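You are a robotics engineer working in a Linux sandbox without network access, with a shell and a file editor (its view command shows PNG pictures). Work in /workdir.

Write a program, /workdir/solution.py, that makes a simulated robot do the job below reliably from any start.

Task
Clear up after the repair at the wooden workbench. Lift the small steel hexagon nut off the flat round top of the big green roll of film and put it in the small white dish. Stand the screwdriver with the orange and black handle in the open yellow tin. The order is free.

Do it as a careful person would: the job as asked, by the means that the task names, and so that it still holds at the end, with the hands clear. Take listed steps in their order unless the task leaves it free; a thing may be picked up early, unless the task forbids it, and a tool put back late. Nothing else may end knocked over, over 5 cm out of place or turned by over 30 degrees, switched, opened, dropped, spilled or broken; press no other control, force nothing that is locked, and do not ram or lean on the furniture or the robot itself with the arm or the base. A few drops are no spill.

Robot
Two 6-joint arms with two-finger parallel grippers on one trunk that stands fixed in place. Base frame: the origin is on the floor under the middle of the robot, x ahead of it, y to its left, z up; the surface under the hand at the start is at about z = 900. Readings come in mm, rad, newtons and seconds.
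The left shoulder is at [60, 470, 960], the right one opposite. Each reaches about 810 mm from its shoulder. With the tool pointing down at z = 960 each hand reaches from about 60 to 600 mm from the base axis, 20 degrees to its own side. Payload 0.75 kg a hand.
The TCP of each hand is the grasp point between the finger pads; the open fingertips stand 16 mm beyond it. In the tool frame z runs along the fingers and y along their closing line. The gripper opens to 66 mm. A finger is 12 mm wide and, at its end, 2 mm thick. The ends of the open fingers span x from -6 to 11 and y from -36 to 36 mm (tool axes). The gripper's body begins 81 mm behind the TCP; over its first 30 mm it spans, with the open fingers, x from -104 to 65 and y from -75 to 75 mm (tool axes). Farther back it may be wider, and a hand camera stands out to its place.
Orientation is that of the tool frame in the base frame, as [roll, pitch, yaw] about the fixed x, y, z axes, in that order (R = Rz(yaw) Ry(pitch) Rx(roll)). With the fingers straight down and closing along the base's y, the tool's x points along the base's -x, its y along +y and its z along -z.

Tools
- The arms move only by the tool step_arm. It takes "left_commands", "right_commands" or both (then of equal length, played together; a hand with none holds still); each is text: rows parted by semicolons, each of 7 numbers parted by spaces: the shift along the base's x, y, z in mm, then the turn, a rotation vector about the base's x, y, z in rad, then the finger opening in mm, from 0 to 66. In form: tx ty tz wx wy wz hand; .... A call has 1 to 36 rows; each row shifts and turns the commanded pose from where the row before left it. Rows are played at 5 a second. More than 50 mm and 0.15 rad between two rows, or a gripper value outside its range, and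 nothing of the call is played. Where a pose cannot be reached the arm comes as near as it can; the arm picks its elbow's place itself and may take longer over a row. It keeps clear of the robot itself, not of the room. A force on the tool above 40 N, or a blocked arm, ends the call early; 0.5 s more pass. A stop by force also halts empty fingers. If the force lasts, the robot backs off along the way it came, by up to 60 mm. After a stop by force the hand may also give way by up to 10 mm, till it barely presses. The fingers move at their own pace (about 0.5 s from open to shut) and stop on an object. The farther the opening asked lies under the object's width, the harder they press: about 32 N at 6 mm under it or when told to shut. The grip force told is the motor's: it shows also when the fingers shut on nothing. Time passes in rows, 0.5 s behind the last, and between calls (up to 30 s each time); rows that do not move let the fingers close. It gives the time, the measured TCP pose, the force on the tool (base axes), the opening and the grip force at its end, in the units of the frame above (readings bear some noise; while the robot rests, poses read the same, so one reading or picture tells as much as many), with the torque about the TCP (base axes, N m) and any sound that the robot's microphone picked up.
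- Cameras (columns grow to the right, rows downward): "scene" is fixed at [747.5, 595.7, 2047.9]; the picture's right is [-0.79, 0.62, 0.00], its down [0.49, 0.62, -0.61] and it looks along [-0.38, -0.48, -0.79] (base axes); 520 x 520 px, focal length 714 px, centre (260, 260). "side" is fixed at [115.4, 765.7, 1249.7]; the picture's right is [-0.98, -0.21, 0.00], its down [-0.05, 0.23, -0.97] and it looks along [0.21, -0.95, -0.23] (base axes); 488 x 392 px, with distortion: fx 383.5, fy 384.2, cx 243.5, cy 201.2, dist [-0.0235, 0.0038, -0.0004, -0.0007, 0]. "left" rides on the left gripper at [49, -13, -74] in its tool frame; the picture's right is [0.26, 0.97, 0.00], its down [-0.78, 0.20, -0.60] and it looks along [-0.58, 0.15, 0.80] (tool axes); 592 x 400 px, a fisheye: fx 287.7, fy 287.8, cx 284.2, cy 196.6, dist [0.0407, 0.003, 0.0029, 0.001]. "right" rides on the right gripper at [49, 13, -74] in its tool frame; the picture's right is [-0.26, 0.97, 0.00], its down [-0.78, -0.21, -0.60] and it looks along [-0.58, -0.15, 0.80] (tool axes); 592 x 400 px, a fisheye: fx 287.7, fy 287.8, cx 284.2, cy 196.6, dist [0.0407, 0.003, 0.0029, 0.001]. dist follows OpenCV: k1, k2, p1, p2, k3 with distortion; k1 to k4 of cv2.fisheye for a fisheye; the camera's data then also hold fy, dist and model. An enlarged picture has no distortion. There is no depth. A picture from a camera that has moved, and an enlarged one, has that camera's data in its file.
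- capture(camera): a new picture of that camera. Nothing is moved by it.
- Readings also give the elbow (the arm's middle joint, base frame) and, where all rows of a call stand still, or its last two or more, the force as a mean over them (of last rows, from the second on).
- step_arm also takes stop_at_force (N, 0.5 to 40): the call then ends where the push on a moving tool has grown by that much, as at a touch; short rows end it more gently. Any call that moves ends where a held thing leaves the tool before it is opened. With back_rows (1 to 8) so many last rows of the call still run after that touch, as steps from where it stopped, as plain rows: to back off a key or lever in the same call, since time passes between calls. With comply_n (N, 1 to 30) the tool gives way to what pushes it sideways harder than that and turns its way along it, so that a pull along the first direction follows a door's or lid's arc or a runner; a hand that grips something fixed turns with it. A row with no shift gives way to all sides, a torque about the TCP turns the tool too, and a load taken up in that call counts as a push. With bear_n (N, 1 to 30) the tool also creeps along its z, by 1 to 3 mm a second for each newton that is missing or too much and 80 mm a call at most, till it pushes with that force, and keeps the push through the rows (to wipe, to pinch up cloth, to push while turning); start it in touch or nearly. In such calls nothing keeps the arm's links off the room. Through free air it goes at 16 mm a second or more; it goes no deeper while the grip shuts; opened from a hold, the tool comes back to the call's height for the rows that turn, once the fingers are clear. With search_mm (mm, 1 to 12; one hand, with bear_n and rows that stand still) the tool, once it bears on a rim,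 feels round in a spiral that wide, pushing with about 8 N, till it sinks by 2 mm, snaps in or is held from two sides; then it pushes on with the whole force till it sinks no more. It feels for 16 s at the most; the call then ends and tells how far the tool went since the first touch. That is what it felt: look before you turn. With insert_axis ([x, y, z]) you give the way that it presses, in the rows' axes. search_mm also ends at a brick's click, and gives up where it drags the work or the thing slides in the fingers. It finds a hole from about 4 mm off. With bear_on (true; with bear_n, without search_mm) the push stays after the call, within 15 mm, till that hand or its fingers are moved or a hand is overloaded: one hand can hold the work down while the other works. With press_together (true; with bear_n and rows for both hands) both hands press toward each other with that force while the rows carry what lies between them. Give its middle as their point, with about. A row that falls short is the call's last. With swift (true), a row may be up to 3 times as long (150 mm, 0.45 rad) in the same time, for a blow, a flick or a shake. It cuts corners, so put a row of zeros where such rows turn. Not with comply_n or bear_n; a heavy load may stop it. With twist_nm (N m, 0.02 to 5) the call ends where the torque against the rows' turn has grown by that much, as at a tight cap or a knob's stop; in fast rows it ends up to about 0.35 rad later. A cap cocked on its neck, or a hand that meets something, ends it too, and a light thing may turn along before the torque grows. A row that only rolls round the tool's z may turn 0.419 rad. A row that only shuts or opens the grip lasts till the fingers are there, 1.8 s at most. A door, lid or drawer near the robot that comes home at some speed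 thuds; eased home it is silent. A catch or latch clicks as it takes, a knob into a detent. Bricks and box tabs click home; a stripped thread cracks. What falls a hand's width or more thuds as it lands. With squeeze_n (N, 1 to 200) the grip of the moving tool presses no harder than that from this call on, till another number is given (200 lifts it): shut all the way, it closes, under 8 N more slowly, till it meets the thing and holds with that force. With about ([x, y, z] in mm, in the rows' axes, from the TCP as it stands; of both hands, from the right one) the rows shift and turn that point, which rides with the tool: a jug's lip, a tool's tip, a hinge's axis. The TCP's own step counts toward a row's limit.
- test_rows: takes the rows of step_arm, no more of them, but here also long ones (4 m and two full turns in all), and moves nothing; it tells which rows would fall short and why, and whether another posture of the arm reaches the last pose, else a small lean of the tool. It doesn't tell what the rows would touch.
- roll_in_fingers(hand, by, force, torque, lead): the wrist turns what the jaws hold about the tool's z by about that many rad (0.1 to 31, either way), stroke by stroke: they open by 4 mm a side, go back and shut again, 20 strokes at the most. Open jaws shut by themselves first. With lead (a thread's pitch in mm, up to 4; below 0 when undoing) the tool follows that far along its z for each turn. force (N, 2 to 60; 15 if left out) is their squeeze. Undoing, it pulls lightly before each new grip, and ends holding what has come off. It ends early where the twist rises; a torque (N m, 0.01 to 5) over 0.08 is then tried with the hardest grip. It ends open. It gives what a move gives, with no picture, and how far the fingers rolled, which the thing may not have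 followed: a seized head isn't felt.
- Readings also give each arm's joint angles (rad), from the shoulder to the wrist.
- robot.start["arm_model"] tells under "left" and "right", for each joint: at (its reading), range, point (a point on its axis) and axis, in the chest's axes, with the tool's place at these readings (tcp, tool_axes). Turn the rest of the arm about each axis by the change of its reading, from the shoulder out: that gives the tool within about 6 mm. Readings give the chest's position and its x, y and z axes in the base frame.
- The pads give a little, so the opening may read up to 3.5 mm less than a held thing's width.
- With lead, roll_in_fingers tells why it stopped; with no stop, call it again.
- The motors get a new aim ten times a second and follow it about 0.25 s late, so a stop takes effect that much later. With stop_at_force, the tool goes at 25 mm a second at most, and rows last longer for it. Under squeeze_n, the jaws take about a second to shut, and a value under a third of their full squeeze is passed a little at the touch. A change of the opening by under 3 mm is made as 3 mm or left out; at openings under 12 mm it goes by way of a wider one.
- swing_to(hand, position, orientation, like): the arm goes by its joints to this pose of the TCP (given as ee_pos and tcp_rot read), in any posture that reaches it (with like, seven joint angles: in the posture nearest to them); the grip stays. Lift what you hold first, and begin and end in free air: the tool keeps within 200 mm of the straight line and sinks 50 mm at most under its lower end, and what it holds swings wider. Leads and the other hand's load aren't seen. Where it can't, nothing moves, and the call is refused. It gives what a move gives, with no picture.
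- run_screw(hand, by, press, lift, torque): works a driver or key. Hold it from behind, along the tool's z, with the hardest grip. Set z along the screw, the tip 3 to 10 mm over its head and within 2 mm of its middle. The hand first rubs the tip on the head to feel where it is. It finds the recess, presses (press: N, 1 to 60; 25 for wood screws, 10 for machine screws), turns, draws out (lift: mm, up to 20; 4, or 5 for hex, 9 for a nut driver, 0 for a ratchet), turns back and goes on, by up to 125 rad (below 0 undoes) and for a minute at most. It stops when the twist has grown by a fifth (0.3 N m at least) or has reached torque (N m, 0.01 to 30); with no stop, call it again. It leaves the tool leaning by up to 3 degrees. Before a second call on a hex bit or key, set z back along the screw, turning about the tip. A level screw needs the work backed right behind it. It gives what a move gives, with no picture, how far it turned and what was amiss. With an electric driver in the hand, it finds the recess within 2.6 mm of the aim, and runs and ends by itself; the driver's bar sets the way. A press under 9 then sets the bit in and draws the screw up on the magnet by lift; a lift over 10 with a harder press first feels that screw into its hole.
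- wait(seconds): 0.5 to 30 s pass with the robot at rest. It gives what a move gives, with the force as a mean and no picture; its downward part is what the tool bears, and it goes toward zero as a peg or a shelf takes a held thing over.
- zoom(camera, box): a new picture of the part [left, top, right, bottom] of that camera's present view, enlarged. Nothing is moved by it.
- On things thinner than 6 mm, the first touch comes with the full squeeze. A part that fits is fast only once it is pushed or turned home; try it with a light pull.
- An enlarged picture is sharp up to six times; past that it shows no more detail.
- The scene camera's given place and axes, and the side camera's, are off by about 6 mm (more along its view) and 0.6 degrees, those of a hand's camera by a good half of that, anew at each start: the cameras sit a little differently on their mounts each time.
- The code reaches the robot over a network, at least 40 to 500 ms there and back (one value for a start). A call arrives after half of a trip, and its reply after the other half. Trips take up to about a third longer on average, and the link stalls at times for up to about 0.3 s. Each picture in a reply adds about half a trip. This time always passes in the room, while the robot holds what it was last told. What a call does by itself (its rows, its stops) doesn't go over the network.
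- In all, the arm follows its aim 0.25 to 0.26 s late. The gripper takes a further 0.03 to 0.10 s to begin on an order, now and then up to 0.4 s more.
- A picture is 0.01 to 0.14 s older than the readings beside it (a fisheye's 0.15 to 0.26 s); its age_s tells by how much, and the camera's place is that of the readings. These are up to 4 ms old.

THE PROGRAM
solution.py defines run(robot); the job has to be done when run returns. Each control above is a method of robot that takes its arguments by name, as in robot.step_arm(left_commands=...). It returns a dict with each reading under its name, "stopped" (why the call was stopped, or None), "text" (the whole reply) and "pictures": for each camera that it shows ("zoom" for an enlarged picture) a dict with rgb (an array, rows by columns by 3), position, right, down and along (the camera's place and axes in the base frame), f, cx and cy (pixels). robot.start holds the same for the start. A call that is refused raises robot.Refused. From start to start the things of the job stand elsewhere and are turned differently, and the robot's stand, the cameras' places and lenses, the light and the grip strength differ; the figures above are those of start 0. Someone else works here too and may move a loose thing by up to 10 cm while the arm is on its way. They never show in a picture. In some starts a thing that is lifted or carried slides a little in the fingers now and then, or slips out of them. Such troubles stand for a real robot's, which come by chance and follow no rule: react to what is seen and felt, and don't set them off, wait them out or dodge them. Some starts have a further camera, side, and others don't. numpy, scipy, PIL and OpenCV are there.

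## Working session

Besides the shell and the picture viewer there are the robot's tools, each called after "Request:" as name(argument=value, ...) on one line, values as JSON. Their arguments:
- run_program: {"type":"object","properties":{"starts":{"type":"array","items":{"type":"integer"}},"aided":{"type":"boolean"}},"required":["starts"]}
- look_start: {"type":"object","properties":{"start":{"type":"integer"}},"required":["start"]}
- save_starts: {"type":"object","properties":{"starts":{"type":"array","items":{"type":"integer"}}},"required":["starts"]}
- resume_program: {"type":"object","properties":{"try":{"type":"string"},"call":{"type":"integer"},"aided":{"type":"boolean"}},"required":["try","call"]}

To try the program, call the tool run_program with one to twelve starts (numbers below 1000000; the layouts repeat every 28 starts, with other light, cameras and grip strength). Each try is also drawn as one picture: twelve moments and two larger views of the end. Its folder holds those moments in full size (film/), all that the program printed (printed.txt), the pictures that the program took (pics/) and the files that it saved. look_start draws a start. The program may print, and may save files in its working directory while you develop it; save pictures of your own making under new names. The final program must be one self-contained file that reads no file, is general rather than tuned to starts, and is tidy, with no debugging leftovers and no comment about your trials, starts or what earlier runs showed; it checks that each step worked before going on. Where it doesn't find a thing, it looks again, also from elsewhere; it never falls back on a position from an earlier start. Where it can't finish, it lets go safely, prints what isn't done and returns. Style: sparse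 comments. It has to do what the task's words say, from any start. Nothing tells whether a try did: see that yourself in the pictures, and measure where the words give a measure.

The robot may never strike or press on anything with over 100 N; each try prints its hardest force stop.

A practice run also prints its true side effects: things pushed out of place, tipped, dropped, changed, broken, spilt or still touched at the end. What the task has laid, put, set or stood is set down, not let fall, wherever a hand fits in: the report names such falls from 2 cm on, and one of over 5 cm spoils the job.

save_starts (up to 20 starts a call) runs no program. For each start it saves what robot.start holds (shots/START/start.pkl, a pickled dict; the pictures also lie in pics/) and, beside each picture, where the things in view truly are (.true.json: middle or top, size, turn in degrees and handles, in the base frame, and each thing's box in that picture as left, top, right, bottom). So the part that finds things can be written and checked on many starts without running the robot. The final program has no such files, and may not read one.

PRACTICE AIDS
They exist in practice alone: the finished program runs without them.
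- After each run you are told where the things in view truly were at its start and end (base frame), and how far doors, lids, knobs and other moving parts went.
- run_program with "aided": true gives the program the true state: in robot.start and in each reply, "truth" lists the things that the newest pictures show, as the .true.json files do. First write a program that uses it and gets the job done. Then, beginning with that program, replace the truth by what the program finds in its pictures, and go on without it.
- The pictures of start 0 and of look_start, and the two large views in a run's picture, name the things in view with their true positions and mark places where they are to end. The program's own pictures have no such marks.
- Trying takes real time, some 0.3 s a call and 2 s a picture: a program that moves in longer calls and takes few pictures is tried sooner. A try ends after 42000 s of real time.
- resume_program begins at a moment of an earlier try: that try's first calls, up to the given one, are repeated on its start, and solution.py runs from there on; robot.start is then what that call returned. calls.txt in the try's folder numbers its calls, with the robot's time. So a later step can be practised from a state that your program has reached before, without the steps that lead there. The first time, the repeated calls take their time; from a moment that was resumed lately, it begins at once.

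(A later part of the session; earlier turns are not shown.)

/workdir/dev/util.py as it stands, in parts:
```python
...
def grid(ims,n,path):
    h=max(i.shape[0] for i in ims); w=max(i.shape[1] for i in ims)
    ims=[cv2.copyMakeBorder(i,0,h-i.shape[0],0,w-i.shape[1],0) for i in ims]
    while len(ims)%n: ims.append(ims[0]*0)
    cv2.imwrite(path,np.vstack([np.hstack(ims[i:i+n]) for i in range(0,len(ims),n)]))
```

```bash
cd /workdir && cat src/b_vision.py && cat dev/kin.py dev/util.py dev/vis.py dev/t_fixed.py
```

```text
# ---------------------------------------------------------------- pictures

WOOD_TINT = np.array([0.245, 0.35])


class View:
    """A picture with its camera's pose and a map, from 0 to 1, for each kind of colour."""

    def __init__(self, picture, wood=None):
        self.picture = picture
        axes = np.array([picture["right"], picture["down"], picture["along"]], float).T
        self.pose = Pose(np.array(picture["position"], float), Rotation.from_matrix(axes).as_matrix())
        self.tool = None
        self.rgb = cv2.GaussianBlur(picture["rgb"].astype(np.float32), (0, 0), 0.7)
        self.free = np.ones(self.rgb.shape[:2], np.float32)
        log = np.log(self.rgb + 4)
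        tint = np.dstack([log[..., 0] - log[..., 1], log[..., 1] - log[..., 2], log[..., 1]])
        self.wood = self.wood_colour(tint) if wood is None else wood
        red, yellow, light = np.moveaxis(tint - self.wood + [*WOOD_TINT, 0], -1, 0).astype(np.float32)
        warm = red + yellow
        grey = ramp(warm, 0.4, 0.25) * ramp(red, -0.3, -0.2) * ramp(yellow, -0.2, -0.1)
        self.maps = {
            "wood": ramp(warm, 0.28, 0.42) * ramp(red, 0.05, 0.13) * ramp(red, 0.42, 0.35) * ramp(yellow, 0.75, 0.6),
            "orange": ramp(red, 0.32, 0.4) * ramp(yellow, 0.25, 0.38),
            "yellow": ramp(yellow, 0.55, 0.75) * ramp(red, -0.1, 0.02) * ramp(red, 0.4, 0.3),
            "film": ramp(yellow, 0.45, 0.75) * ramp(red, -0.05, -0.2),
            "pale": grey * ramp(red, 0, -0.05) * ramp(yellow, 0, 0.05) * ramp(light, -0.6, -0.3),
            "white": grey * ramp(light, -0.4, -0.1),
            "black": grey * ramp(light, 0.1, -0.15),
            "steel": ramp(warm, 0.45, 0.25),
            "hollow": np.maximum(ramp(red, 0.15, 0.05) * ramp(light, 0.25, 0), ramp(light, -0.6, -0.9)),
            "dark": ramp(light, 0.1, -0.6),
        }
        self.maps["tin"] = np.maximum(self.maps["yellow"], 0.6 * self.maps["white"])
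        self.maps["core"] = np.maximum(ramp(warm, 0.25, 0.45), ramp(light, -0.6, -0.9))

    @staticmethod
    def wood_colour(tint):
        flat = tint[::3, ::3].reshape(-1, 3)
        woody = flat[(np.abs(flat[:, :2] - WOOD_TINT) < [0.14, 0.2]).all(1) & (flat[:, 2] > 3.8)]
        return np.median(woody, 0) if len(woody) > 0.02 * len(flat) else np.array([*WOOD_TINT, 4.8])

    def project(self, points):
        p = self.picture
        x, y, z = np.moveaxis(self.pose.local(points), -1, 0)
        if p.get("model") == "fisheye":
            off = np.hypot(x, y) + 1e-9
            angle = np.minimum(np.arctan2(off, z), 1.6)
            gain = angle * np.polyval([*p["dist"][::-1], 1], angle ** 2) / off
        else:
            gain = 1 / np.maximum(z, 1e-3)
            if "dist" in p:
                gain = gain * np.polyval([*p["dist"][1::-1], 1], np.minimum((x * x + y * y) * gain ** 2, 2))
        return np.stack([p["cx"] + p["f"] * gain * x, p["cy"] + p.get("fy", p["f"]) * gain * y], -1)

    def sample(self, image, pixels):
        flat = np.clip(pixels.reshape(-1, 2) - 0.5, -9, 9999).astype(np.float32)
        padded = np.resize(flat, (len(flat) // 512 + 1, 512, 2))
        values = cv2.remap(image, padded, None, cv2.INTER_LINEAR, borderValue=0)
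        return values.reshape(-1, *image.shape[2:])[:len(flat)].reshape(*pixels.shape[:-1], *image.shape[2:])

    def hide(self, points, margin):
        hull = cv2.convexHull(np.clip(self.project(points), -5000, 5000).astype(np.int32))
        cv2.fillConvexPoly(self.free, hull, 0)
        cv2.polylines(self.free, [hull], True, 0, 2 * margin)

    def scale(self, point):
        """Pixels to the mm at that point."""
        return self.picture["f"] / norm(point - self.pose.pos)


# ---------------------------------------------------------------- shapes
# A shape has patches (colour, points, least share) for the search, and for the fit an outline:
# pieces of (colour, points, tangents, directions into that colour) as seen from an eye.

def ring_edge(colour, radius, z, eye, inward=None, facing=0, count=48):
    out = circle(1, 0, count)
    points = out * radius + z * Z
    keep = facing * np.sum(out * (eye - points), 1) >= 0
    inward = -out if inward is None else out if inward is OUTWARD else np.tile(inward, (count, 1))
    return colour, points[keep], np.cross(Z, out)[keep], inward[keep]


OUTWARD = object()


def limb_edge(colour, profile, heights, eye):
    radius = np.interp(heights, *profile)
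    slope = np.interp(heights + 0.5, *profile) - np.interp(heights - 0.5, *profile)
    cos = (radius + slope * (eye[2] - heights)) / max(norm(eye[:2]), 1e-6)
    keep = np.abs(cos) < 1
    angle = np.arccos(cos[keep])
    out = heading(bearing(eye) + np.r_[angle, -angle])
    radius, slope, heights = (np.tile(v[keep], 2)[:, None] for v in (radius, slope, heights))
    points, normals = out * radius + heights * Z, unit(out - slope * Z)
    return colour, points, unit(np.cross(normals, points - eye)), -normals


class Upright:
    """A round thing that stands on its origin."""
    yaws = [0.0]
    level = BENCH

    @staticmethod
    def lying(yaw):
        return turn(yaw * Z)

    def hidden(self, points, eye):
        rise = np.clip((self.height - 0.5 - points[..., 2]) / (eye[..., 2] - points[..., 2]), 0, 1)
        way = (eye - points)[..., :2]
        along = np.clip(-np.sum(points[..., :2] * way, -1) / (np.sum(way * way, -1) + 1e-9), 0, rise)
        return (norm(points[..., :2] + along[..., None] * way) < self.radius - 3) & (rise > 0)


class Roll(Upright):
    radius, height, core = 100.0, 130.0, 42.5
    patches = [("core", circle(28, 130, 8), 0.7),
               ("pale", np.vstack([circle(58, 130, 16), circle(85, 130, 20)]), 0.7),
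               ("film", np.vstack([circle(100, z, 24) for z in (45, 90)]), 0.0)]

    def outline(self, eye):
        return [ring_edge("pale", self.radius - 0.5, self.height, eye, count=72),
                ring_edge("pale", self.core, self.height, eye, OUTWARD),
                ring_edge("film", self.radius, 0, eye, Z, facing=1),
                limb_edge("film", ([0, 130], [100, 100]), np.linspace(15, 115, 8), eye)]


class Dish(Upright):
    radius, height, floor = 39.3, 30.0, 4.0
    patches = [("white", np.vstack([circle(12, 25, 4), circle(30, 25, 12)]), 0.7),
               ("wood", circle(54, 0, 24), 0.35)]

    def outline(self, eye):
        return [ring_edge("white", self.radius, self.height, eye, facing=-1),
                ring_edge("white", 36.5, 1, eye, facing=1),
                limb_edge("white", ([0, 30], [37.5, 39.3]), np.linspace(8, 26, 3), eye)]


class Tin(Upright):
    radius, height, floor, mouth = 41.0, 105.0, 3.0, 39.5
    patches = [("hollow", np.vstack([circle(12, 105, 4), circle(29, 105, 12)]), 0.55),
               ("wood", circle(58, 0, 24), 0.3),
               ("tin", np.vstack([circle(41, z, 24) for z in (25, 50, 72)]), 0.0)]

    def outline(self, eye):
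        return [ring_edge("dark", self.mouth, self.height, eye),
                ring_edge("yellow", self.radius, 88, eye, -Z, facing=1, count=32),
                ring_edge("yellow", self.radius, 4, eye, Z, facing=1, count=32),
                limb_edge("yellow", ([0, 105], [41, 41]), np.linspace(12, 80, 8), eye)]


class Driver:
    """The screwdriver; its z runs from its middle to its tip."""
    half = 102.0
    level = BENCH + 15.5
    yaws = np.radians(np.arange(0, 360, 7.5))
    profile = ([-102, -100, -96, -92, -50, -35, -24, -16, -7, -1, 1, 98, 102],
               [0, 9, 14.5, 16.3, 16.2, 14.6, 12.6, 12.3, 13.3, 11.5, 3, 3, 0])
    patches = [("black", np.array([[0, y, z] for y in (-6, 6) for z in (-72, -60, -48, -36)], float), 0.6),
               ("orange", np.array([[0, y, z] for y in (-5, 5) for z in (-16, -8)], float), 0.3),
               ("orange", np.array([[0, y, z] for y in (-8, 0, 8) for z in (-97, -92)], float), 0.2),
               ("wood", np.array([[12, y, z] for y in (-32, 32) for z in (-80, -55, -30, 30, 60)], float), 0.3),
               ("steel", between(20 * Z, 95 * Z, 8), 0.0)]

    @staticmethod
    def lying(yaw):
        return turn(yaw * Z) @ turn(np.pi / 2 * Y)

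    def hidden(self, points, eye):
        return np.zeros(np.broadcast_shapes(points.shape, eye.shape)[:-1], bool)

    def outline(self, eye):
        pieces = [limb_edge("orange", self.profile, np.r_[np.arange(-101.5, -93, 0.7), -90, -87], eye),
                  limb_edge("black", self.profile, np.arange(-80., -27, 3), eye),
                  limb_edge("orange", self.profile, np.arange(-20., 0, 2.5), eye),
                  limb_edge("steel", self.profile, np.arange(8., 85, 6), eye),
                  limb_edge("black", self.profile, np.r_[89., 93, 97, 100, 101], eye),
                  ring_edge("orange", 16.2, -84, eye, -Z, facing=1, count=24),
                  ring_edge("orange", 12.6, -24, eye, Z, facing=1, count=24)]
        seen = []
        for colour, points, tangents, inward in pieces:
            ray = points[:, None] + unit(eye - points)[:, None] * np.arange(4, 150, 4)[:, None]
            keep = (norm(ray[..., :2]) > np.interp(ray[..., 2], *self.profile) - 0.5).all(1)
            seen.append((colour, points[keep], tangents[keep], inward[keep]))
        return seen


ROLL, DISH, TIN, DRIVER = Roll(), Dish(), Tin(), Driver()


# ---------------------------------------------------------------- finding

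Fit = namedtuple("Fit", "pose error support seen")


def colour_match(view, shape, places, rots, patches):
    """How well the patches' colours show with the shape at each of these poses."""
    eye = np.einsum("ni,nij->nj", view.pose.pos - places, rots)[:, None]
    score = np.ones(len(places))
    for colour, points, least in patches:
        pixels = view.project(places[:, None] + np.einsum("nij,kj->nki", rots, points))
        shown = view.sample(view.free, pixels) * ~shape.hidden(points[None], eye)
        share = (np.sum(view.sample(view.maps[colour], pixels) * shown, 1) + 0.25) / (shown.sum(1) + 0.5)
        score *= (share + 0.3) / 1.3 * (share >= least)
    return score


def candidates(view, shape, near, reach, count=4):
    step = 5.0 if reach < 200 else 7.0
    line = np.arange(-reach, reach + 1, step)
    anchors = np.stack(np.meshgrid(near[0] + line, near[1] + line, [near[2]]), -1).reshape(-1, 3)
    anchors = anchors[(anchors[:, 0] > 180) & (anchors[:, 0] < 850)]
    colour, points, _ = shape.patches[0]
    middle = points.mean(0)
    anchors = anchors[view.sample(view.maps[colour], view.project(anchors + middle[2] * Z * (len(shape.yaws) == 1))) > 0.5]
    found = []
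    for yaw in shape.yaws:
        rot = shape.lying(yaw)
        places = anchors - rot @ middle * [1, 1, 0]
        score = np.ones(len(places))
        for patch in shape.patches:
            score = score * colour_match(view, shape, places, np.broadcast_to(rot, (len(places), 3, 3)), [patch])
            places, score = places[score > 0], score[score > 0]
        found += [(score[i], Pose(places[i], rot)) for i in np.argsort(-score)[:300]]
    best = []
    for _, pose in sorted(found, key=lambda f: -f[0]):
        if all(norm(pose.pos - other.pos) > 25 for other in best):
            best.append(pose)
            if len(best) == count:
                break
    return best


def fit(view, shape, pose, spread, reach=10.0, rough=0.5):
    """Draws the shape's outline onto the picture's edges.

    The unknowns are the shape's shift, its turn, and the turn of the hand's true pose from the
    view's about the TCP; spread gives how far each may be expected to stray.
    """
    pivot = view.tool.pos if view.tool else view.pose.pos

    def seen_at(x):
        back = turn(-x[6:])
        return Pose(pivot + back @ (pose.pos + x[:3] - pivot), back @ turn(x[3:6]) @ pose.rot)

    x, spread = np.zeros(9), np.asarray(spread, float)
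    scale = view.scale(pose.pos)
    noise = np.hypot(0.5, rough * scale)
    widest = max(reach * scale, 3 * noise)
    for width in np.geomspace(widest, 2 * noise, 7):
        at = seen_at(x)
        pieces = shape.outline(at.local(view.pose.pos))
        points, tangents, inward = (np.vstack([p[k] for p in pieces]) for k in (1, 2, 3))
        pixels = view.project(at.place(points))
        normals = unit(view.project(at.place(points + 0.1 * tangents)) - pixels)[:, ::-1] * [1, -1]
        normals *= np.sign(np.sum(normals * (pixels - view.project(at.place(points + 0.1 * inward))), 1))[:, None]
        offsets = np.arange(-int(2 * width) - 4, int(2 * width) + 5) / 2
        lines = pixels[:, None] + offsets[:, None] * normals[:, None]
        ends = np.cumsum([0] + [len(p[1]) for p in pieces])
        inside = np.vstack([view.sample(view.maps[p[0]], lines[a:b]) for p, a, b in zip(pieces, ends, ends[1:])])
        rgb, free = view.sample(view.rgb, lines), view.sample(view.free, lines) > 0.99
        offsets = offsets[4:-4]
        edge = norm(rgb[:, 5:-3] - rgb[:, 3:-5]) * ramp(inside[:, :-8] - inside[:, 8:], 0.1, 0.4)
        edge *= free[:, :-8] & free[:, 8:]
        shown = free[:, free.shape[1] // 2]
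        pick = np.argmax(edge * np.exp(-0.5 * (offsets / width) ** 2), 1)
        around = edge * (np.abs(offsets - offsets[pick][:, None]) <= 1)
        gap = (around @ offsets) / (around.sum(1) + 1e-9)
        good = shown & (edge.max(1) > 3)
        if good.sum() < 8:
            return Fit(pose, np.eye(3), 0.0, 0.0)
        slopes = np.zeros((len(points), 9))
        for k in np.flatnonzero(spread):
            nudge = np.eye(9)[k] * (0.1 if k < 3 else 0.001)
            slopes[:, k] = np.sum((view.project(seen_at(x + nudge).place(points)) - pixels) * normals, 1) / nudge[k]
        slopes *= spread
        change = np.zeros(9)
        for tolerance in np.array([1, 0.6, 0.4, 0.4]) * width:
            weight = good / (1 + ((gap - slopes @ change) / tolerance) ** 2) ** 2 * min(1, 40 / good.sum()) / noise ** 2
            change = np.linalg.solve(slopes.T @ (slopes * weight[:, None]) + np.eye(9),
                                     slopes.T @ (weight * gap) - x / (spread + 1e-12))
        x += change * spread
    support = np.sum(good & (np.abs(gap - slopes @ change) < 1.5 * noise)) / shown.sum()
    return Fit(Pose(pose.pos + x[:3], turn(x[3:6]) @ pose.rot), turn(x[6:]), support, shown.mean())


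import numpy as np
from scipy.spatial.transform import Rotation as Rot
def rz(a): c,s=np.cos(a),np.sin(a); return np.array([[c,-s,0],[s,c,0],[0,0,1.]])
def ry(a): c,s=np.cos(a),np.sin(a); return np.array([[c,0,s],[0,1.,0],[-s,0,c]])
L1,L2,L3,OFF=305.94,300.,199.7,np.arctan2(60,300)
SH={'left':np.array([60,470,960.]),'right':np.array([60,-470,960.])}
LO=np.array([-3.054,-1.815,.25,-3.054,-1.833,-3.054]); HI=np.array([3.054,1.222,3.107,3.054,2.199,3.054])
def q6(r,side):
    q=np.array(r[side+'_joint angles'])[[0,1,3,4,5,6]]
    return q*([-1,1,1,-1,1,-1] if side=='left' else 1)
def q7(q,side):
    q=q*([-1,1,1,-1,1,-1] if side=='left' else 1)
    return [float(v) for v in np.insert(q,2,0)]
def pose(r,side): return np.array(r[side+'_ee_pos']),Rot.from_euler('xyz',r[side+'_tcp_rot']).as_matrix()
def fk(q,side):
    A=rz(q[0]); E=SH[side]+A@ry(q[1]+OFF)[:,2]*L1; B=A@ry(q[1]+q[2]); W=E+B[:,2]*L2
    R=B@rz(q[3])@ry(q[4])@rz(q[5]); return W+R[:,2]*L3,R
def iks(p,R,side):
    w=p-R[:,2]*L3-SH[side]; d=np.linalg.norm(w)
    if d>=L1+L2-.5: return []
    q0=np.arctan2(w[1],w[0]); b=np.arccos((d*d-L1*L1-L2*L2)/(2*L1*L2))
    up=np.arctan2(np.hypot(w[0],w[1]),w[2])-np.arctan2(L2*np.sin(b),L1+L2*np.cos(b))
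    M=(rz(q0)@ry(up+b)).T@R; out=[]
    for s in (1,-1):
        out.append(np.array([q0,up-OFF,b+OFF,np.arctan2(s*M[1,2],s*M[0,2]),s*np.arccos(np.clip(M[2,2],-1,1)),np.arctan2(s*M[2,1],-s*M[2,0])]))
    return out
def ik(p,R,side,near):
    o=iks(p,R,side)
    return min(o,key=lambda q:np.abs(q-near).sum()) if o else None
def jac(q,side):
    p,R=fk(q,side); J=np.zeros((6,6))
    for j in range(6):
        d=np.zeros(6); d[j]=1e-5; p2,R2=fk(q+d,side)
        J[:3,j]=(p2-p)/1e-5/1000; J[3:,j]=Rot.from_matrix(R2@R.T).as_rotvec()/1e-5
    return J
def toolR(az,tilt,spin=0): return rz(az)@ry(np.pi-tilt)@rz(spin)
import pickle, json, glob, numpy as np, cv2
def load(i):
    s=pickle.load(open(f'/workdir/shots/{i}/start.pkl','rb'))
    return s, truth(i)
def truth(i):
    th={}
    for j in (i%28, i%28+28, i%28+56, i):
        for f in glob.glob(f'/workdir/shots/{j}/pics/*.true.json'):
            for t in json.load(open(f))['things']: th[t['name']]=t
    n=np.array(th['nut']['centre'][:2])
    out=dict(nut=n, roll=n+[65,0], dish=np.array(th['oven dish']['top'][:2]), tin=np.array(th['tea tin']['centre'][:2]), sd=np.array(th['cross screwdriver']['centre'][:2]), yaw=np.radians(th['cross screwdriver']['yaw']), handle=np.array(th['cross screwdriver']['handles'][0][:2]), all=th)
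    return out
def proj(p,P):
    R=np.array([p['right'],p['down'],p['along']],float)
    c=(np.asarray(P,float)-p['position'])@R.T
    if p.get('model')=='fisheye':
        r=np.hypot(c[...,0],c[...,1])+1e-9; t=np.arctan2(r,c[...,2]); k=p['dist']
        td=t*(1+k[0]*t**2+k[1]*t**4+k[2]*t**6+k[3]*t**8)
        x,y=c[...,0]/r*td,c[...,1]/r*td
    else:
        x,y=c[...,0]/c[...,2],c[...,1]/c[...,2]
        if p.get('model')=='radial':
            k=p['dist']; r2=x*x+y*y; g=1+k[0]*r2+k[1]*r2*r2+k[4]*r2**3
            x,y=x*g+2*k[2]*x*y+k[3]*(r2+2*x*x), y*g+k[2]*(r2+2*y*y)+2*k[3]*x*y
    return np.stack([p['cx']+p['f']*x,p['cy']+p.get('fy',p['f'])*y],-1)
def circ(c,r,z,n=60):
    a=np.linspace(0,2*np.pi,n,endpoint=False)
    return np.stack([c[0]+r*np.cos(a),c[1]+r*np.sin(a),np.full(n,z)],1)
def draw(p,t,sc=1):
    im=cv2.resize(p['rgb'][:,:,::-1],None,fx=sc,fy=sc,interpolation=cv2.INTER_CUBIC)
    a=np.array([np.cos(t['yaw']),np.sin(t['yaw'])])
    for P in [circ(t['roll'],100,1030),circ(t['roll'],100,900),circ(t['nut'],9,1038,6),circ(t['dish'],40,930),circ(t['tin'],41,1005),circ(t['tin'],41,900),np.array([[*(t['sd']+k*a),915] for k in np.linspace(-102,102,9)])]:
        for u in proj(p,P):
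            if np.abs(u).max()<5000: cv2.circle(im,tuple(int(v) for v in (u+.5)*sc),1,(0,0,255),-1)
    return im
def grid(ims,n,path):
    h=max(i.shape[0] for i in ims); w=max(i.shape[1] for i in ims)
    ims=[cv2.copyMakeBorder(i,0,h-i.shape[0],0,w-i.shape[1],0) for i in ims]
    while len(ims)%n: ims.append(ims[0]*0)
    cv2.imwrite(path,np.vstack([np.hstack(ims[i:i+n]) for i in range(0,len(ims),n)]))
import sys; sys.path.insert(0,'/workdir')
from solution import *
from util import load,truth,grid
import pickle,glob,json,time
np.set_printoptions(precision=2,suppress=True,linewidth=200)
def overlay(view,shape,f,im=None,sc=1,col=(0,0,255)):
    if im is None: im=cv2.resize(view.picture['rgb'][:,:,::-1],None,fx=sc,fy=sc,interpolation=cv2.INTER_CUBIC)
    pivot=view.tool.pos if view.tool else view.pose.pos
    at=Pose(pivot+f.error.T@(f.pose.pos-pivot),f.error.T@f.pose.rot)
    for p in shape.outline(at.local(view.pose.pos)):
        for u in view.project(at.place(p[1])):
            if np.abs(u).max()<3000: cv2.circle(im,tuple(int(v) for v in u*sc),1,col,-1)
    return im
SHAPES=dict(roll=ROLL,dish=DISH,tin=TIN,sd=DRIVER)
from vis import *
cam=sys.argv[1]
t0=time.time()
for i in range(int(sys.argv[2]),int(sys.argv[3])):
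    s,t=load(i); v=View(s['pictures'][cam]); line=f'{i:2d} '
    for n,sh in SHAPES.items():
        res=[]
        for c in candidates(v,sh,np.array([500,0,sh.level]),480):
            f=fit(v,sh,c,[30,30,3,0,0,.3*(n=='sd'),0,0,0],rough=.8)
            m=colour_match(v,sh,f.pose.pos[None],f.pose.rot[None],sh.patches)[0]
            res.append((norm(f.pose.pos[:2]-t[n]),f.support,m))
        good=max([r for r in res if r[0]<40],key=lambda r:r[1]*r[2],default=(99,0,0)); bad=max([r for r in res if r[0]>=40],key=lambda r:r[1]*r[2],default=(0,0,0))
        line+=f'| {n} e{good[0]:3.0f} {good[1]:.2f} {good[2]:.2f} x {bad[1]:.2f} {bad[2]:.2f} '
    print(line)
print(time.time()-t0)
```

View /workdir/start0/pics/000_scene.png

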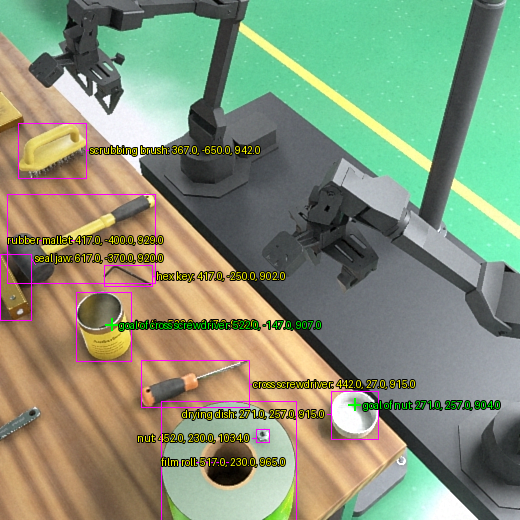

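```bash
cd /workdir && ls runs runs/* | head -120 && ls runs/008*/pics && cat runs/008*/printed.txt | head -80
```

```text
runs:
003_start0
004_start0
005_start0
006_start16
007_start16
008_start16
009_start15
010_start15

runs/003_start0:
calls.txt
film
film.png
pics
printed.txt
solution.py

runs/004_start0:
film
film.png
pics
printed.txt
solution.py

runs/005_start0:
calls.txt
film
film.png
log.pkl
pics
printed.txt
solution.py

runs/006_start16:
calls.txt
film
film.png
pics
printed.txt
solution.py

runs/007_start16:
calls.txt
film
film.png
pics
printed.txt
solution.py

runs/008_start16:
calls.txt
film
film.png
pics
printed.txt
solution.py

runs/009_start15:
calls.txt
film
film.png
pics
printed.txt
solution.py

runs/010_start15:
calls.txt
film
film.png
log.pkl
pics
printed.txt
solution.py
000_left.json
000_left.png
000_right.json
000_right.png
000_scene.json
000_scene.png
000_side.json
000_side.png
001_scene.json
001_scene.png
003_right.json
003_right.png
004_side.json
004_side.png
005_scene.json
005_scene.png
007_right.json
007_right.png
008_side.json
008_side.png
010_right.json
010_right.png
011_side.json
011_side.png
015_right.json
015_right.png
016_side.json
016_side.png
018_right.json
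018_right.png
019_side.json
019_side.png
020_scene.json
020_scene.png
025_right.json
025_right.png
026_side.json
026_side.png
027_scene.json
027_scene.png
030_right.json
030_right.png
031_side.json
031_side.png
032_scene.json
032_scene.png
034_scene.json
034_scene.png
036_scene.json
036_scene.png
038_scene.json
038_scene.png
040_scene.json
040_scene.png
042_scene.json
042_scene.png
045_right.json
045_right.png
046_side.json
046_side.png
047_scene.json
047_scene.png
049_right.json
049_right.png
050_side.json
050_side.png
051_scene.json
051_scene.png
053_scene.json
053_scene.png
    {'name': 'cross screwdriver', 'centre': [492.0, -20.0, 915.0], 'size': [204.0, 34.0, 31.0], 'yaw': 35.0, 'tilt': 0, 'foot_top_z': [900.0, 931.0], 'handles': [[446.0, -52.0, 915.0]]}
    {'name': 'tea tin', 'centre': [500.0, -180.0, 952.0], 'size': [82.0, 82.0, 105.0], 'yaw': 33.0, 'tilt': 0, 'foot_top_z': [900.0, 1005.0]}
swing 2.0 None [-1.1 -3.7 -8.6] [-4.  4. 15.  5.  7. -7.] [-15.1, -15.6, -7.8] 66.1 0.1 []
    {'name': 'cross screwdriver', 'centre': [492.0, -20.0, 915.0], 'size': [204.0, 34.0, 31.0], 'yaw': 35.0, 'tilt': 0, 'foot_top_z': [900.0, 931.0], 'handles': [[446.0, -52.0, 915.0]]}
    {'name': 'tea tin', 'centre': [500.0, -180.0, 952.0], 'size': [82.0, 82.0, 105.0], 'yaw': 33.0, 'tilt': 0, 'foot_top_z': [900.0, 1005.0]}
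line 4.6 None [-1.5  0.7 -2.1] [ 3.  6. -7.  4.  9. -6.] [3.1, 4.3, 7.2] 66.1 0.1 []
line 6.3 None [-1.3  0.3 -2.3] [ 1.  6. -5.  4. 10. -5.] [2.3, 3.4, 6.1] 66.1 0.0 []
line 7.7 None [-1.7  0.  -4.1] [ 3.  8. -2.  4.  7. -5.] [-1.7, -1.6, 5.5] 31.9 27.9 []
line 8.5 None [-1.7  0.  -4.1] [ 3.  8. -2.  4.  7. -5.] [-2.4, -0.9, 6.3] 31.9 27.8 []
line 11.7 None [  2.1   1.6 -27.9] [-1. 35. 24. -0. -9.  5.] [-4.1, -6.4, -10.3] 31.9 27.7 []
    {'name': 'cross screwdriver', 'centre': [487.0, -30.0, 1054.0], 'size': [204.0, 34.0, 31.0], 'yaw': 39.0, 'tilt': 17, 'foot_top_z': [1031.0, 1077.0], 'handles': [[443.0, -65.0, 1055.0]]}
    {'name': 'tea tin', 'centre': [500.0, -180.0, 952.0], 'size': [82.0, 82.0, 105.0], 'yaw': 33.0, 'tilt': 0, 'foot_top_z': [900.0, 1005.0]}
line 14.6 None [  4.3   8.8 -25.6] [ 6. 45. 10. -2. -1.  5.] [1.6, 1.4, -8.9] 31.9 28.2 []
[ 0.82  0.18  0.95 -0.09  1.57  0.19] [0.35 0.07 1.36 0.86 0.92 2.16] [0.36 0.12 1.36 0.84 0.92 2.15]
joints 23.9 None [  7.4   4.  -23.8] [  3.  44.  -1. -11.   7.  -5.] [20.1, 7.8, 6.4] 31.9 27.8 []
    {'name': 'cross screwdriver', 'centre': [510.0, -178.0, 1122.0], 'size': [204.0, 34.0, 31.0], 'yaw': -105.0, 'tilt': 84, 'foot_top_z': [1018.0, 1226.0], 'handles': [[512.0, -172.0, 1178.0]]}
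    {'name': 'tea tin', 'centre': [500.0, -180.0, 952.0], 'size': [82.0, 82.0, 105.0], 'yaw': 33.0, 'tilt': 0, 'foot_top_z': [900.0, 1005.0]}
line 25.3 None [  7.3   3.5 -24.3] [  3.  42.   3. -10.   5.  -5.] [18.9, 6.2, 6.9] 31.9 28.1 []
line 26.9 None [  5.2   2.3 -22.5] [  1.  40.   1. -11.   5.   4.] [18.5, 7.0, 3.1] 31.9 27.9 []
    {'name': 'cross screwdriver', 'centre': [508.0, -178.0, 1065.0], 'size': [204.0, 34.0, 31.0], 'yaw': -108.0, 'tilt': 85, 'foot_top_z': [962.0, 1169.0], 'handles': [[510.0, -172.0, 1122.0]]}
    {'name': 'tea tin', 'centre': [500.0, -180.0, 952.0], 'size': [82.0, 82.0, 105.0], 'yaw': 33.0, 'tilt': 0, 'foot_top_z': [900.0, 1005.0]}
line 29.1 None [ 0.3  0.8 -3.4] [  1.   9.  -6. -11.   4.   2.] [1.2, -0.4, 5.4] 31.9 28.1 []
    {'name': 'cross screwdriver', 'centre': [506.0, -177.0, 1027.0], 'size': [204.0, 34.0, 31.0], 'yaw': -80.0, 'tilt': 88, 'foot_top_z': [923.0, 1130.0], 'handles': [[506.0, -173.0, 1083.0]]}
    {'name': 'tea tin', 'centre': [500.0, -180.0, 952.0], 'size': [82.0, 82.0, 105.0], 'yaw': 33.0, 'tilt': 0, 'foot_top_z': [900.0, 1005.0]}
line 30.0 None [-0.2  0.5 -2.2] [  1.   7.  -6. -10.   7.   5.] [1.3, 0.7, 6.3] 31.9 27.7 []
    {'name': 'cross screwdriver', 'centre': [506.0, -177.0, 1023.0], 'size': [204.0, 34.0, 31.0], 'yaw': -80.0, 'tilt': 88, 'foot_top_z': [919.0, 1126.0], 'handles': [[505.0, -173.0, 1079.0]]}
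    {'name': 'tea tin', 'centre': [500.0, -180.0, 952.0], 'size': [82.0, 82.0, 105.0], 'yaw': 33.0, 'tilt': 0, 'foot_top_z': [900.0, 1005.0]}
line 31.1 None [-0.8  0.3 -1.7] [  1.   4.  -5. -13.   8.   7.] [2.9, 0.5, 5.5] 31.9 28.2 []
    {'name': 'cross screwdriver', 'centre': [505.0, -177.0, 1019.0], 'size': [204.0, 34.0, 31.0], 'yaw': -80.0, 'tilt': 88, 'foot_top_z': [915.0, 1122.0], 'handles': [[505.0, -173.0, 1075.0]]}
    {'name': 'tea tin', 'centre': [500.0, -180.0, 952.0], 'size': [82.0, 82.0, 105.0], 'yaw': 33.0, 'tilt': 0, 'foot_top_z': [900.0, 1005.0]}
line 32.0 None [-0.3  0.5 -2.7] [ -0.   6.  -3. -10.   6.   2.] [1.9, 0.4, 6.1] 31.9 28.2 []
    {'name': 'cross screwdriver', 'centre': [506.0, -177.0, 1013.0], 'size': [204.0, 34.0, 31.0], 'yaw': -79.0, 'tilt': 88, 'foot_top_z': [910.0, 1116.0], 'handles': [[505.0, -173.0, 1070.0]]}
    {'name': 'tea tin', 'centre': [500.0, -180.0, 952.0], 'size': [82.0, 82.0, 105.0], 'yaw': 33.0, 'tilt': 0, 'foot_top_z': [900.0, 1005.0]}
line 33.0 None [-1.1  0.1 -2.5] [-0.  4. -2. -9.  5.  1.] [1.1, -1.0, 5.4] 31.9 28.0 []
    {'name': 'cross screwdriver', 'centre': [506.0, -177.0, 1008.0], 'size': [204.0, 34.0, 31.0], 'yaw': -78.0, 'tilt': 88, 'foot_top_z': [905.0, 1111.0], 'handles': [[505.0, -173.0, 1064.0]]}
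    {'name': 'tea tin', 'centre': [500.0, -180.0, 952.0], 'size': [82.0, 82.0, 105.0], 'yaw': 33.0, 'tilt': 0, 'foot_top_z': [900.0, 1005.0]}
line 34.3 None [-0.4  0.5 -2.6] [-0.  6. -1.  4.  4. -4.] [1.9, 0.6, 6.6] 66.1 0.0 []
line 35.1 None [-0.4  0.4 -3. ] [-0.  6. -1.  4.  4. -4.] [2.6, 0.0, 6.1] 66.1 0.1 []
    {'name': 'cross screwdriver', 'centre': [496.0, -174.0, 1005.0], 'size': [204.0, 34.0, 31.0], 'yaw': -41.0, 'tilt': 90, 'foot_top_z': [902.0, 1109.0], 'handles': [[491.0, -169.0, 1061.0]]}
    {'name': 'tea tin', 'centre': [500.0, -180.0, 952.0], 'size': [82.0, 82.0, 105.0], 'yaw': 33.0, 'tilt': 0, 'foot_top_z': [900.0, 1005.0]}
line 37.2 None [  4.9   2.4 -17.2] [  4.  38.   1.   8.  -9. -11.] [15.9, 5.9, -0.4] 66.1 0.1 []
    {'name': 'cross screwdriver', 'centre': [488.0, -197.0, 990.0], 'size': [204.0, 34.0, 31.0], 'yaw': 44.0, 'tilt': 117, 'foot_top_z': [891.0, 1090.0], 'handles': [[470.0, -214.0, 1041.0]]}
    {'name': 'tea tin', 'centre': [500.0, -180.0, 952.0], 'size': [82.0, 82.0, 105.0], 'yaw': 34.0, 'tilt': 0, 'foot_top_z': [900.0, 1005.0]}
    {'name': 'cross screwdriver', 'centre': [488.0, -197.0, 990.0], 'size': [204.0, 34.0, 31.0], 'yaw': 44.0, 'tilt': 117, 'foot_top_z': [891.0, 1090.0], 'handles': [[470.0, -214.0, 1041.0]]}
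    {'name': 'tea tin', 'centre': [500.0, -180.0, 952.0], 'size': [82.0, 82.0, 105.0], 'yaw': 34.0, 'tilt': 0, 'foot_top_z': [900.0, 1005.0]}
```

```bash
cd /workdir && python3 -c "
import cv2,glob,sys
sys.path.insert(0,'dev')
from util import grid
fs=sorted(glob.glob('runs/008*/pics/*_right.png'))
grid([cv2.imread(f) for f in fs],3,'dev/m1.png')
print(fs)
"; cat runs/008*/solution.py; cat runs/008*/calls.txt | cut -c1-200 | head -20
```

```text
['runs/008_start16/pics/000_right.png', 'runs/008_start16/pics/003_right.png', 'runs/008_start16/pics/007_right.png', 'runs/008_start16/pics/010_right.png', 'runs/008_start16/pics/015_right.png', 'runs/008_start16/pics/018_right.png', 'runs/008_start16/pics/025_right.png', 'runs/008_start16/pics/030_right.png', 'runs/008_start16/pics/045_right.png', 'runs/008_start16/pics/049_right.png']
import numpy as np
from scipy.spatial.transform import Rotation as Rot
def rz(a): c,s=np.cos(a),np.sin(a); return np.array([[c,-s,0],[s,c,0],[0,0,1.]])
def ry(a): c,s=np.cos(a),np.sin(a); return np.array([[c,0,s],[0,1.,0],[-s,0,c]])
L1,L2,L3,OFF=305.94,300.,199.7,np.arctan2(60,300)
SH={'left':np.array([60,470,960.]),'right':np.array([60,-470,960.])}
LO=np.array([-3.054,-1.815,.25,-3.054,-1.833,-3.054]); HI=np.array([3.054,1.222,3.107,3.054,2.199,3.054])
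def q6(r,side):
    q=np.array(r[side+'_joint angles'])[[0,1,3,4,5,6]]
    return q*([-1,1,1,-1,1,-1] if side=='left' else 1)
def q7(q,side):
    q=q*([-1,1,1,-1,1,-1] if side=='left' else 1)
    return [float(v) for v in np.insert(q,2,0)]
def pose(r,side): return np.array(r[side+'_ee_pos']),Rot.from_euler('xyz',r[side+'_tcp_rot']).as_matrix()
def fk(q,side):
    A=rz(q[0]); E=SH[side]+A@ry(q[1]+OFF)[:,2]*L1; B=A@ry(q[1]+q[2]); W=E+B[:,2]*L2
    R=B@rz(q[3])@ry(q[4])@rz(q[5]); return W+R[:,2]*L3,R
def iks(p,R,side):
    w=p-R[:,2]*L3-SH[side]; d=np.linalg.norm(w)
    if d>=L1+L2-.5: return []
    q0=np.arctan2(w[1],w[0]); b=np.arccos((d*d-L1*L1-L2*L2)/(2*L1*L2))
    up=np.arctan2(np.hypot(w[0],w[1]),w[2])-np.arctan2(L2*np.sin(b),L1+L2*np.cos(b))
    M=(rz(q0)@ry(up+b)).T@R; out=[]
    for s in (1,-1):
        out.append(np.array([q0,up-OFF,b+OFF,np.arctan2(s*M[1,2],s*M[0,2]),s*np.arccos(np.clip(M[2,2],-1,1)),np.arctan2(s*M[2,1],-s*M[2,0])]))
    return out
def ik(p,R,side,near):
    o=iks(p,R,side)
    return min(o,key=lambda q:np.abs(q-near).sum()) if o else None
def jac(q,side):
    p,R=fk(q,side); J=np.zeros((6,6))
    for j in range(6):
        d=np.zeros(6); d[j]=1e-5; p2,R2=fk(q+d,side)
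        J[:3,j]=(p2-p)/1e-5/1000; J[3:,j]=Rot.from_matrix(R2@R.T).as_rotvec()/1e-5
    return J
def toolR(az,tilt,spin=0): return rz(az)@ry(np.pi-tilt)@rz(spin)
import pickle
def run(robot):
    side='right'; log=[]
    st={}
    def truth():
        r=robot.capture(camera='scene'); t={x['name']:x for x in r['truth']} if isinstance(r['truth'],list) else {x['name']:x for x in r['truth']['things']}
        for n in ('cross screwdriver','tea tin'): print('   ',t.get(n))
        return t
    def note(tag,r):
        st['r']=r; q=q6(r,side); qc=ik(st['p'],st['R'],side,q)
        print(tag,r['clock'],r['stopped'],np.round(pose(r,side)[0]-st['p'],1),None if qc is None else ((q-qc)*1000).round(),r[side+'_contact_force'],r[side+'_gripper_width'],r[side+'_grip_force'],[l for l in r['text'].split('\n') if 'sound' in l or 'heard' in l])
    def swing(p,R):
        st['p'],st['R']=p,R
        note('swing',robot.swing_to(hand=side,position=list(p),orientation=list(Rot.from_matrix(R).as_euler('xyz'))))
    def line(p,R,w,step=15,**k):
        d=p-st['p']; v=Rot.from_matrix(R@st['R'].T).as_rotvec(); n=int(max(np.linalg.norm(d)/step,np.linalg.norm(v)/.1))+1
        st['p'],st['R']=p,R
        note('line',robot.step_arm(right_commands=';'.join([' '.join('%.5f'%x for x in [*d/n,*v/n,w])]*n),**k))
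    def joints(qg,w):
        q0=ik(st['p'],st['R'],side,q6(st['r'],side)); n=int(np.abs(qg-q0).max()/.05)+1; rows=[]
        for k in range(1,n+1):
            p,R=fk(q0+(qg-q0)*k/n,side); rows.append(' '.join('%.5f'%x for x in [*(p-st['p']),*Rot.from_matrix(R@st['R'].T).as_rotvec(),w])); st['p'],st['R']=p,R
        for k in range(0,n,36): r=robot.step_arm(right_commands=';'.join(rows[k:k+36]))
        print(q0.round(2),qg.round(2),q6(r,side).round(2)); note('joints',r)
    def pics():
        for c in ('right','side'): robot.capture(camera=c)
    t=truth(); s=t['cross screwdriver']; h=np.array(s['handles'][0]); R=toolR(np.radians(s['yaw']),.45); Z=np.array([0,0,1.])
    swing(h+130*Z-30*R[:,2],R); pics()
    t=truth(); s=t['cross screwdriver']; h=np.array(s['handles'][0]); R=toolR(np.radians(s['yaw']),.45)
    line(h+60*Z,R,66); pics()
    line(h+14*Z,R,66); pics()
    line(h+14*Z,R,0); line(h+14*Z,R,0); pics()
    line(h+150*Z-30*R[:,2],R,0); pics(); t=truth()
    tin=np.array(t['tea tin']['centre']); az=np.arctan2(tin[1]+470,tin[0]-60); R=toolR(az,np.pi/2+.45-np.pi/2+0*0) 
    R=toolR(az+.5,np.pi/2-.45)@rz(np.pi)
    top=np.array([tin[0],tin[1],1005+158+45.])
    line(st['p']+100*Z-100*R[:,2]*[1,1,0],st['R'],0)
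    joints(ik(top,R,side,q6(st['r'],side)),0); pics(); t=truth()
    tin=np.array(t['tea tin']['centre']); top[:2]=tin[:2]
    line(top,R,0); line(top-60*Z,R,0); pics(); truth()
    line(top-120*Z,R,0); truth()
    for k in range(4):
        line(st['p']-5*Z,R,0); truth()
    line(st['p'],R,66); line(st['p'],R,66); pics(); truth()
    line(st['p']-70*R[:,2],R,66); pics(); truth()
    robot.wait(seconds=3); truth()
1 0.1 s capture
2 2.0 s swing_to
3 2.1 s capture
4 2.3 s capture
5 2.5 s capture
6 4.6 s step_arm
7 4.7 s capture
8 4.9 s capture
9 6.3 s step_arm
10 6.5 s capture
11 6.6 s capture
12 7.7 s step_arm
13 8.5 s step_arm
14 8.7 s capture
15 8.8 s capture
16 11.7 s step_arm
17 11.8 s capture
18 12.0 s capture
19 12.2 s capture
20 14.6 s step_arm
```

View /workdir/dev/m1.png

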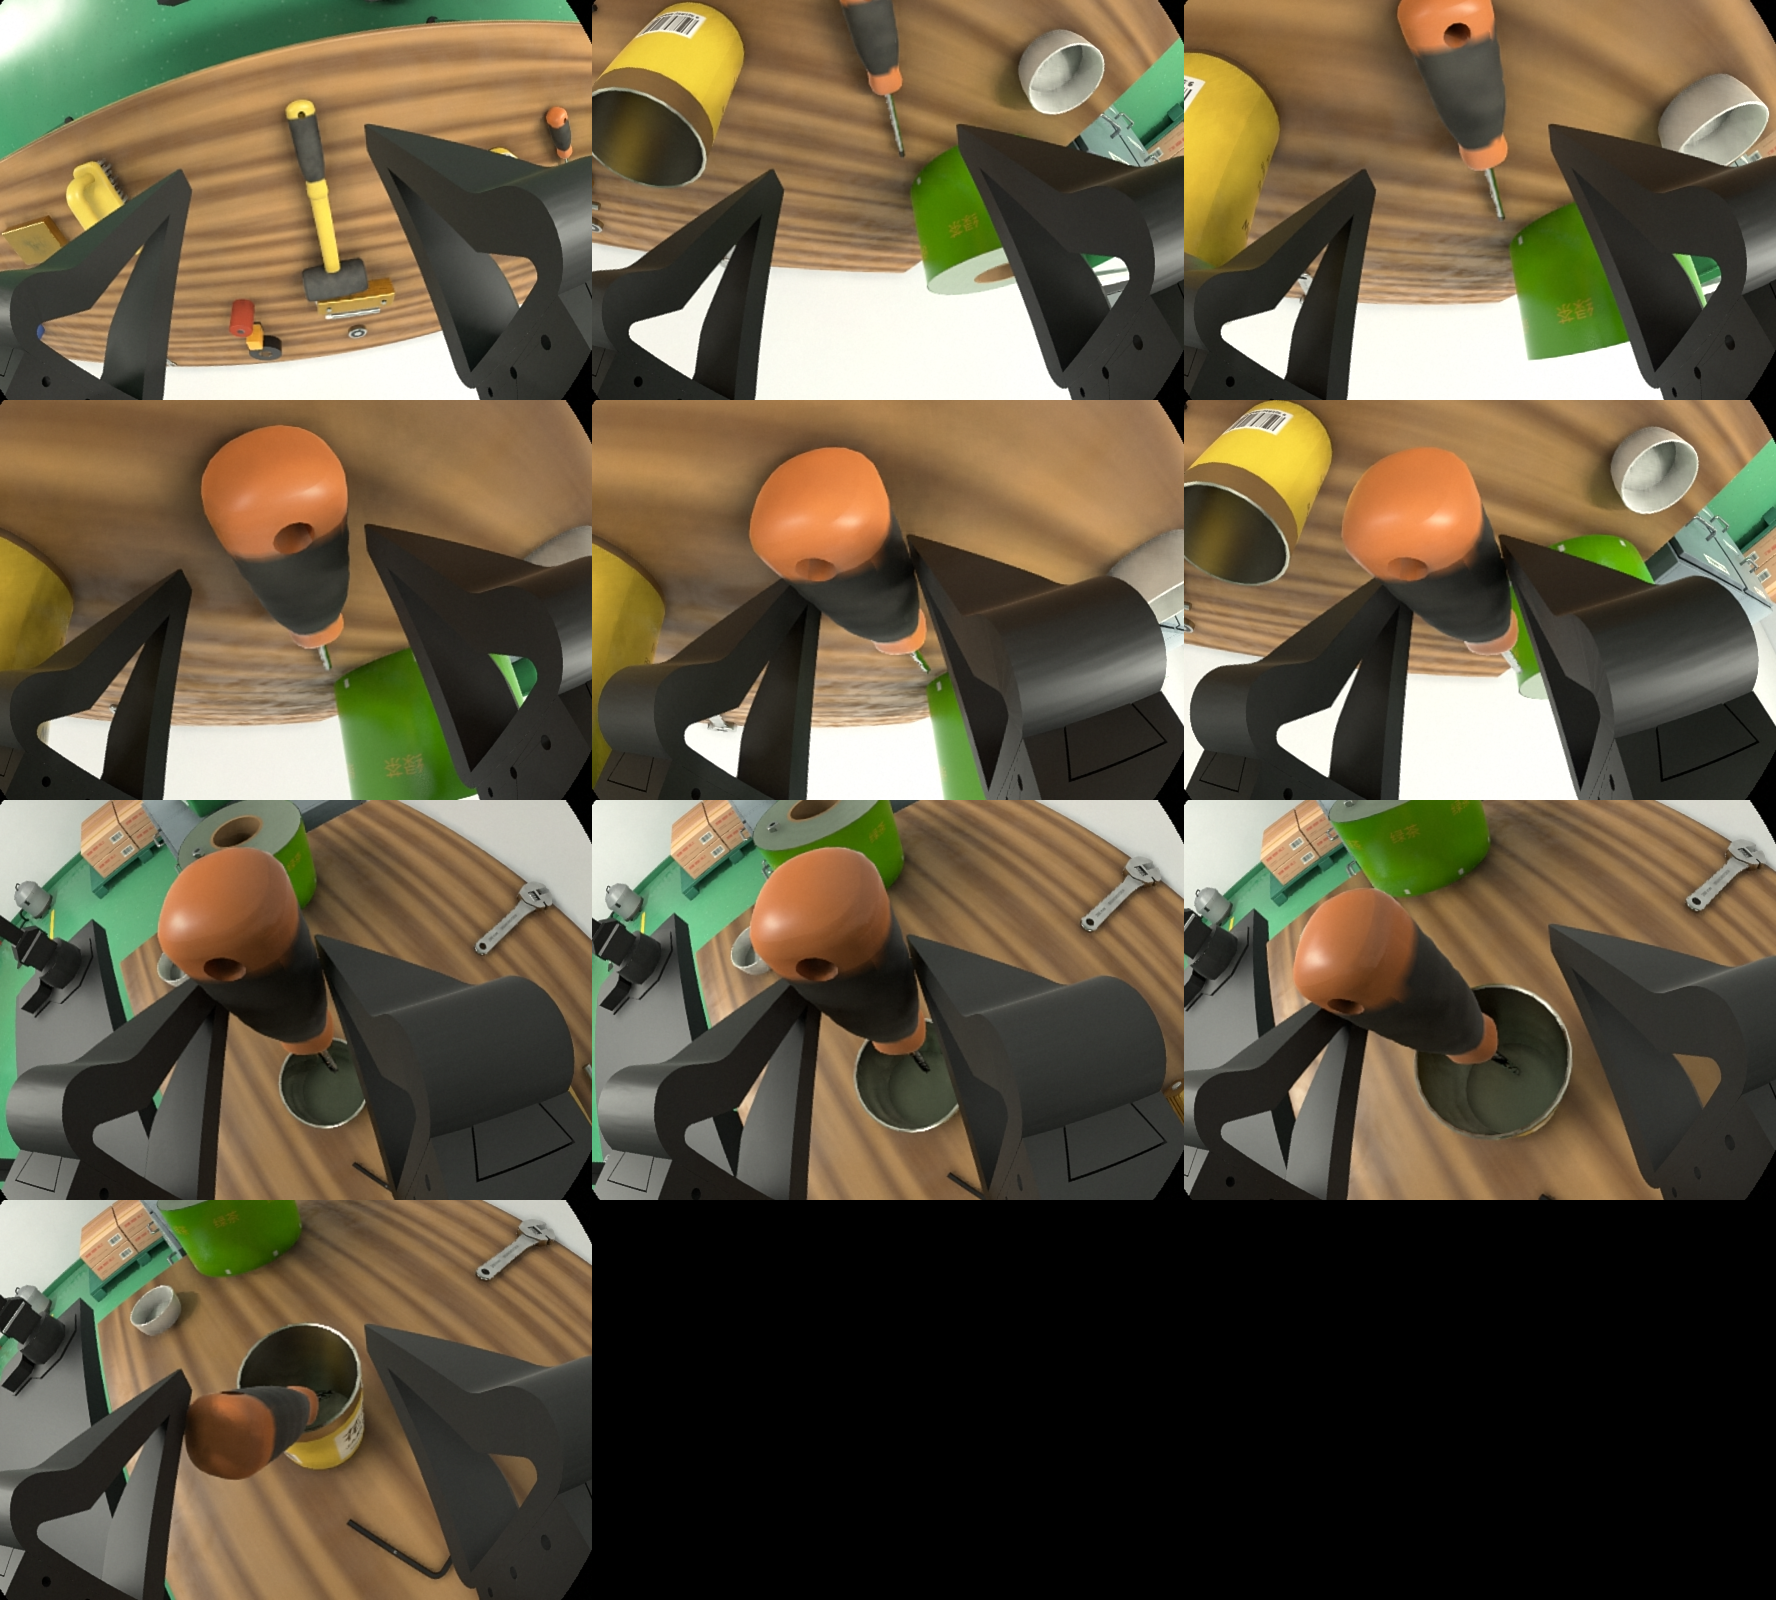

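```bash
cd /workdir && ls runs/010*/pics runs/003*/pics && cat runs/010*/printed.txt | cut -c1-250 | head -40; sed -n '/^def run/,$p' runs/010*/solution.py
```

```text
runs/003_start0/pics:
000_left.json
000_left.png
000_right.json
000_right.png
000_scene.json
000_scene.png
000_side.json
000_side.png
034_left.json
034_left.png
035_zoom.json
035_zoom.png
036_zoom.json
036_zoom.png
041_left.json
041_left.png
043_left.json
043_left.png
046_left.json
046_left.png
049_scene.json
049_scene.png
050_side.json
050_side.png
051_right.json
051_right.png

runs/010_start15/pics:
000_left.json
000_left.png
000_right.json
000_right.png
000_scene.json
000_scene.png
000_side.json
000_side.png
001_zoom.json
001_zoom.png
002_zoom.json
002_zoom.png
003_zoom.json
003_zoom.png
004_zoom.json
004_zoom.png
005_zoom.json
005_zoom.png
006_zoom.json
006_zoom.png
007_zoom.json
007_zoom.png
008_zoom.json
008_zoom.png
009_zoom.json
009_zoom.png
010_zoom.json
010_zoom.png
011_zoom.json
011_zoom.png
013_zoom.json
013_zoom.png
014_zoom.json
014_zoom.png
017_zoom.json
017_zoom.png
018_zoom.json
018_zoom.png
side roll 512.2732658167649 is not a number from 0 to 488
def run(robot):
    out={}
    t={x['name']:x for x in robot.start['truth']}
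    P={'nut':(t['nut']['centre'],20),'dish':(np.array(t['oven dish']['top'])+[0,0,11],55),'tin':(t['tea tin']['centre'],80),'sd':(t['cross screwdriver']['centre'],115),'handle':(t['cross screwdriver']['handles'][0],65),'roll':(np.array(t['nut']['centre'])+[65,0,-40],140)}
    def zoom(cam,c,r,name):
        p=robot.start['pictures'][cam]; u=proj(p,c); h=r*p['f']/np.linalg.norm(np.array(c)-p['position'])+8
        try: out[cam+'_'+name]=robot.zoom(camera=cam,box=[float(u[0]-h),float(u[1]-h),float(u[0]+h),float(u[1]+h)])['pictures']['zoom']
        except robot.Refused as e: print(cam,name,e)
    for n,(c,r) in P.items():
        for cam in ('scene','side'): zoom(cam,c,r,n)
    sp=robot.start['pictures']['side']['position']
    for k,spin in enumerate((0,np.pi/2)):
        p=np.array([340,160.,1120]); d=p-sp; R=toolR(np.arctan2(d[1],d[0])+spin,0)
        r=robot.swing_to(hand='left',position=list(p),orientation=list(Rot.from_matrix(R).as_euler('xyz')))
        out[f'r{k}']=r
        zoom('side',p+[0,0,80],150,f'hand{k}'); zoom('side',p+[0,0,20],60,f'tip{k}')
    pickle.dump(out,open('log.pkl','wb'))
```

```bash
cd /workdir && python3 -c "
import cv2,glob,sys
sys.path.insert(0,'dev')
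from util import grid
fs=['runs/003_start0/pics/'+n+'.png' for n in ('034_left','041_left','046_left','035_zoom','036_zoom')]+['runs/010_start15/pics/001_zoom.png']
grid([cv2.imread(f) for f in fs],3,'dev/m1.png')
fs=['runs/010_start15/pics/'+n+'_zoom.png' for n in ('013','014','017','018')]
grid([cv2.imread(f) for f in fs],2,'dev/m2.png')
"
```

```text
(no output)
```

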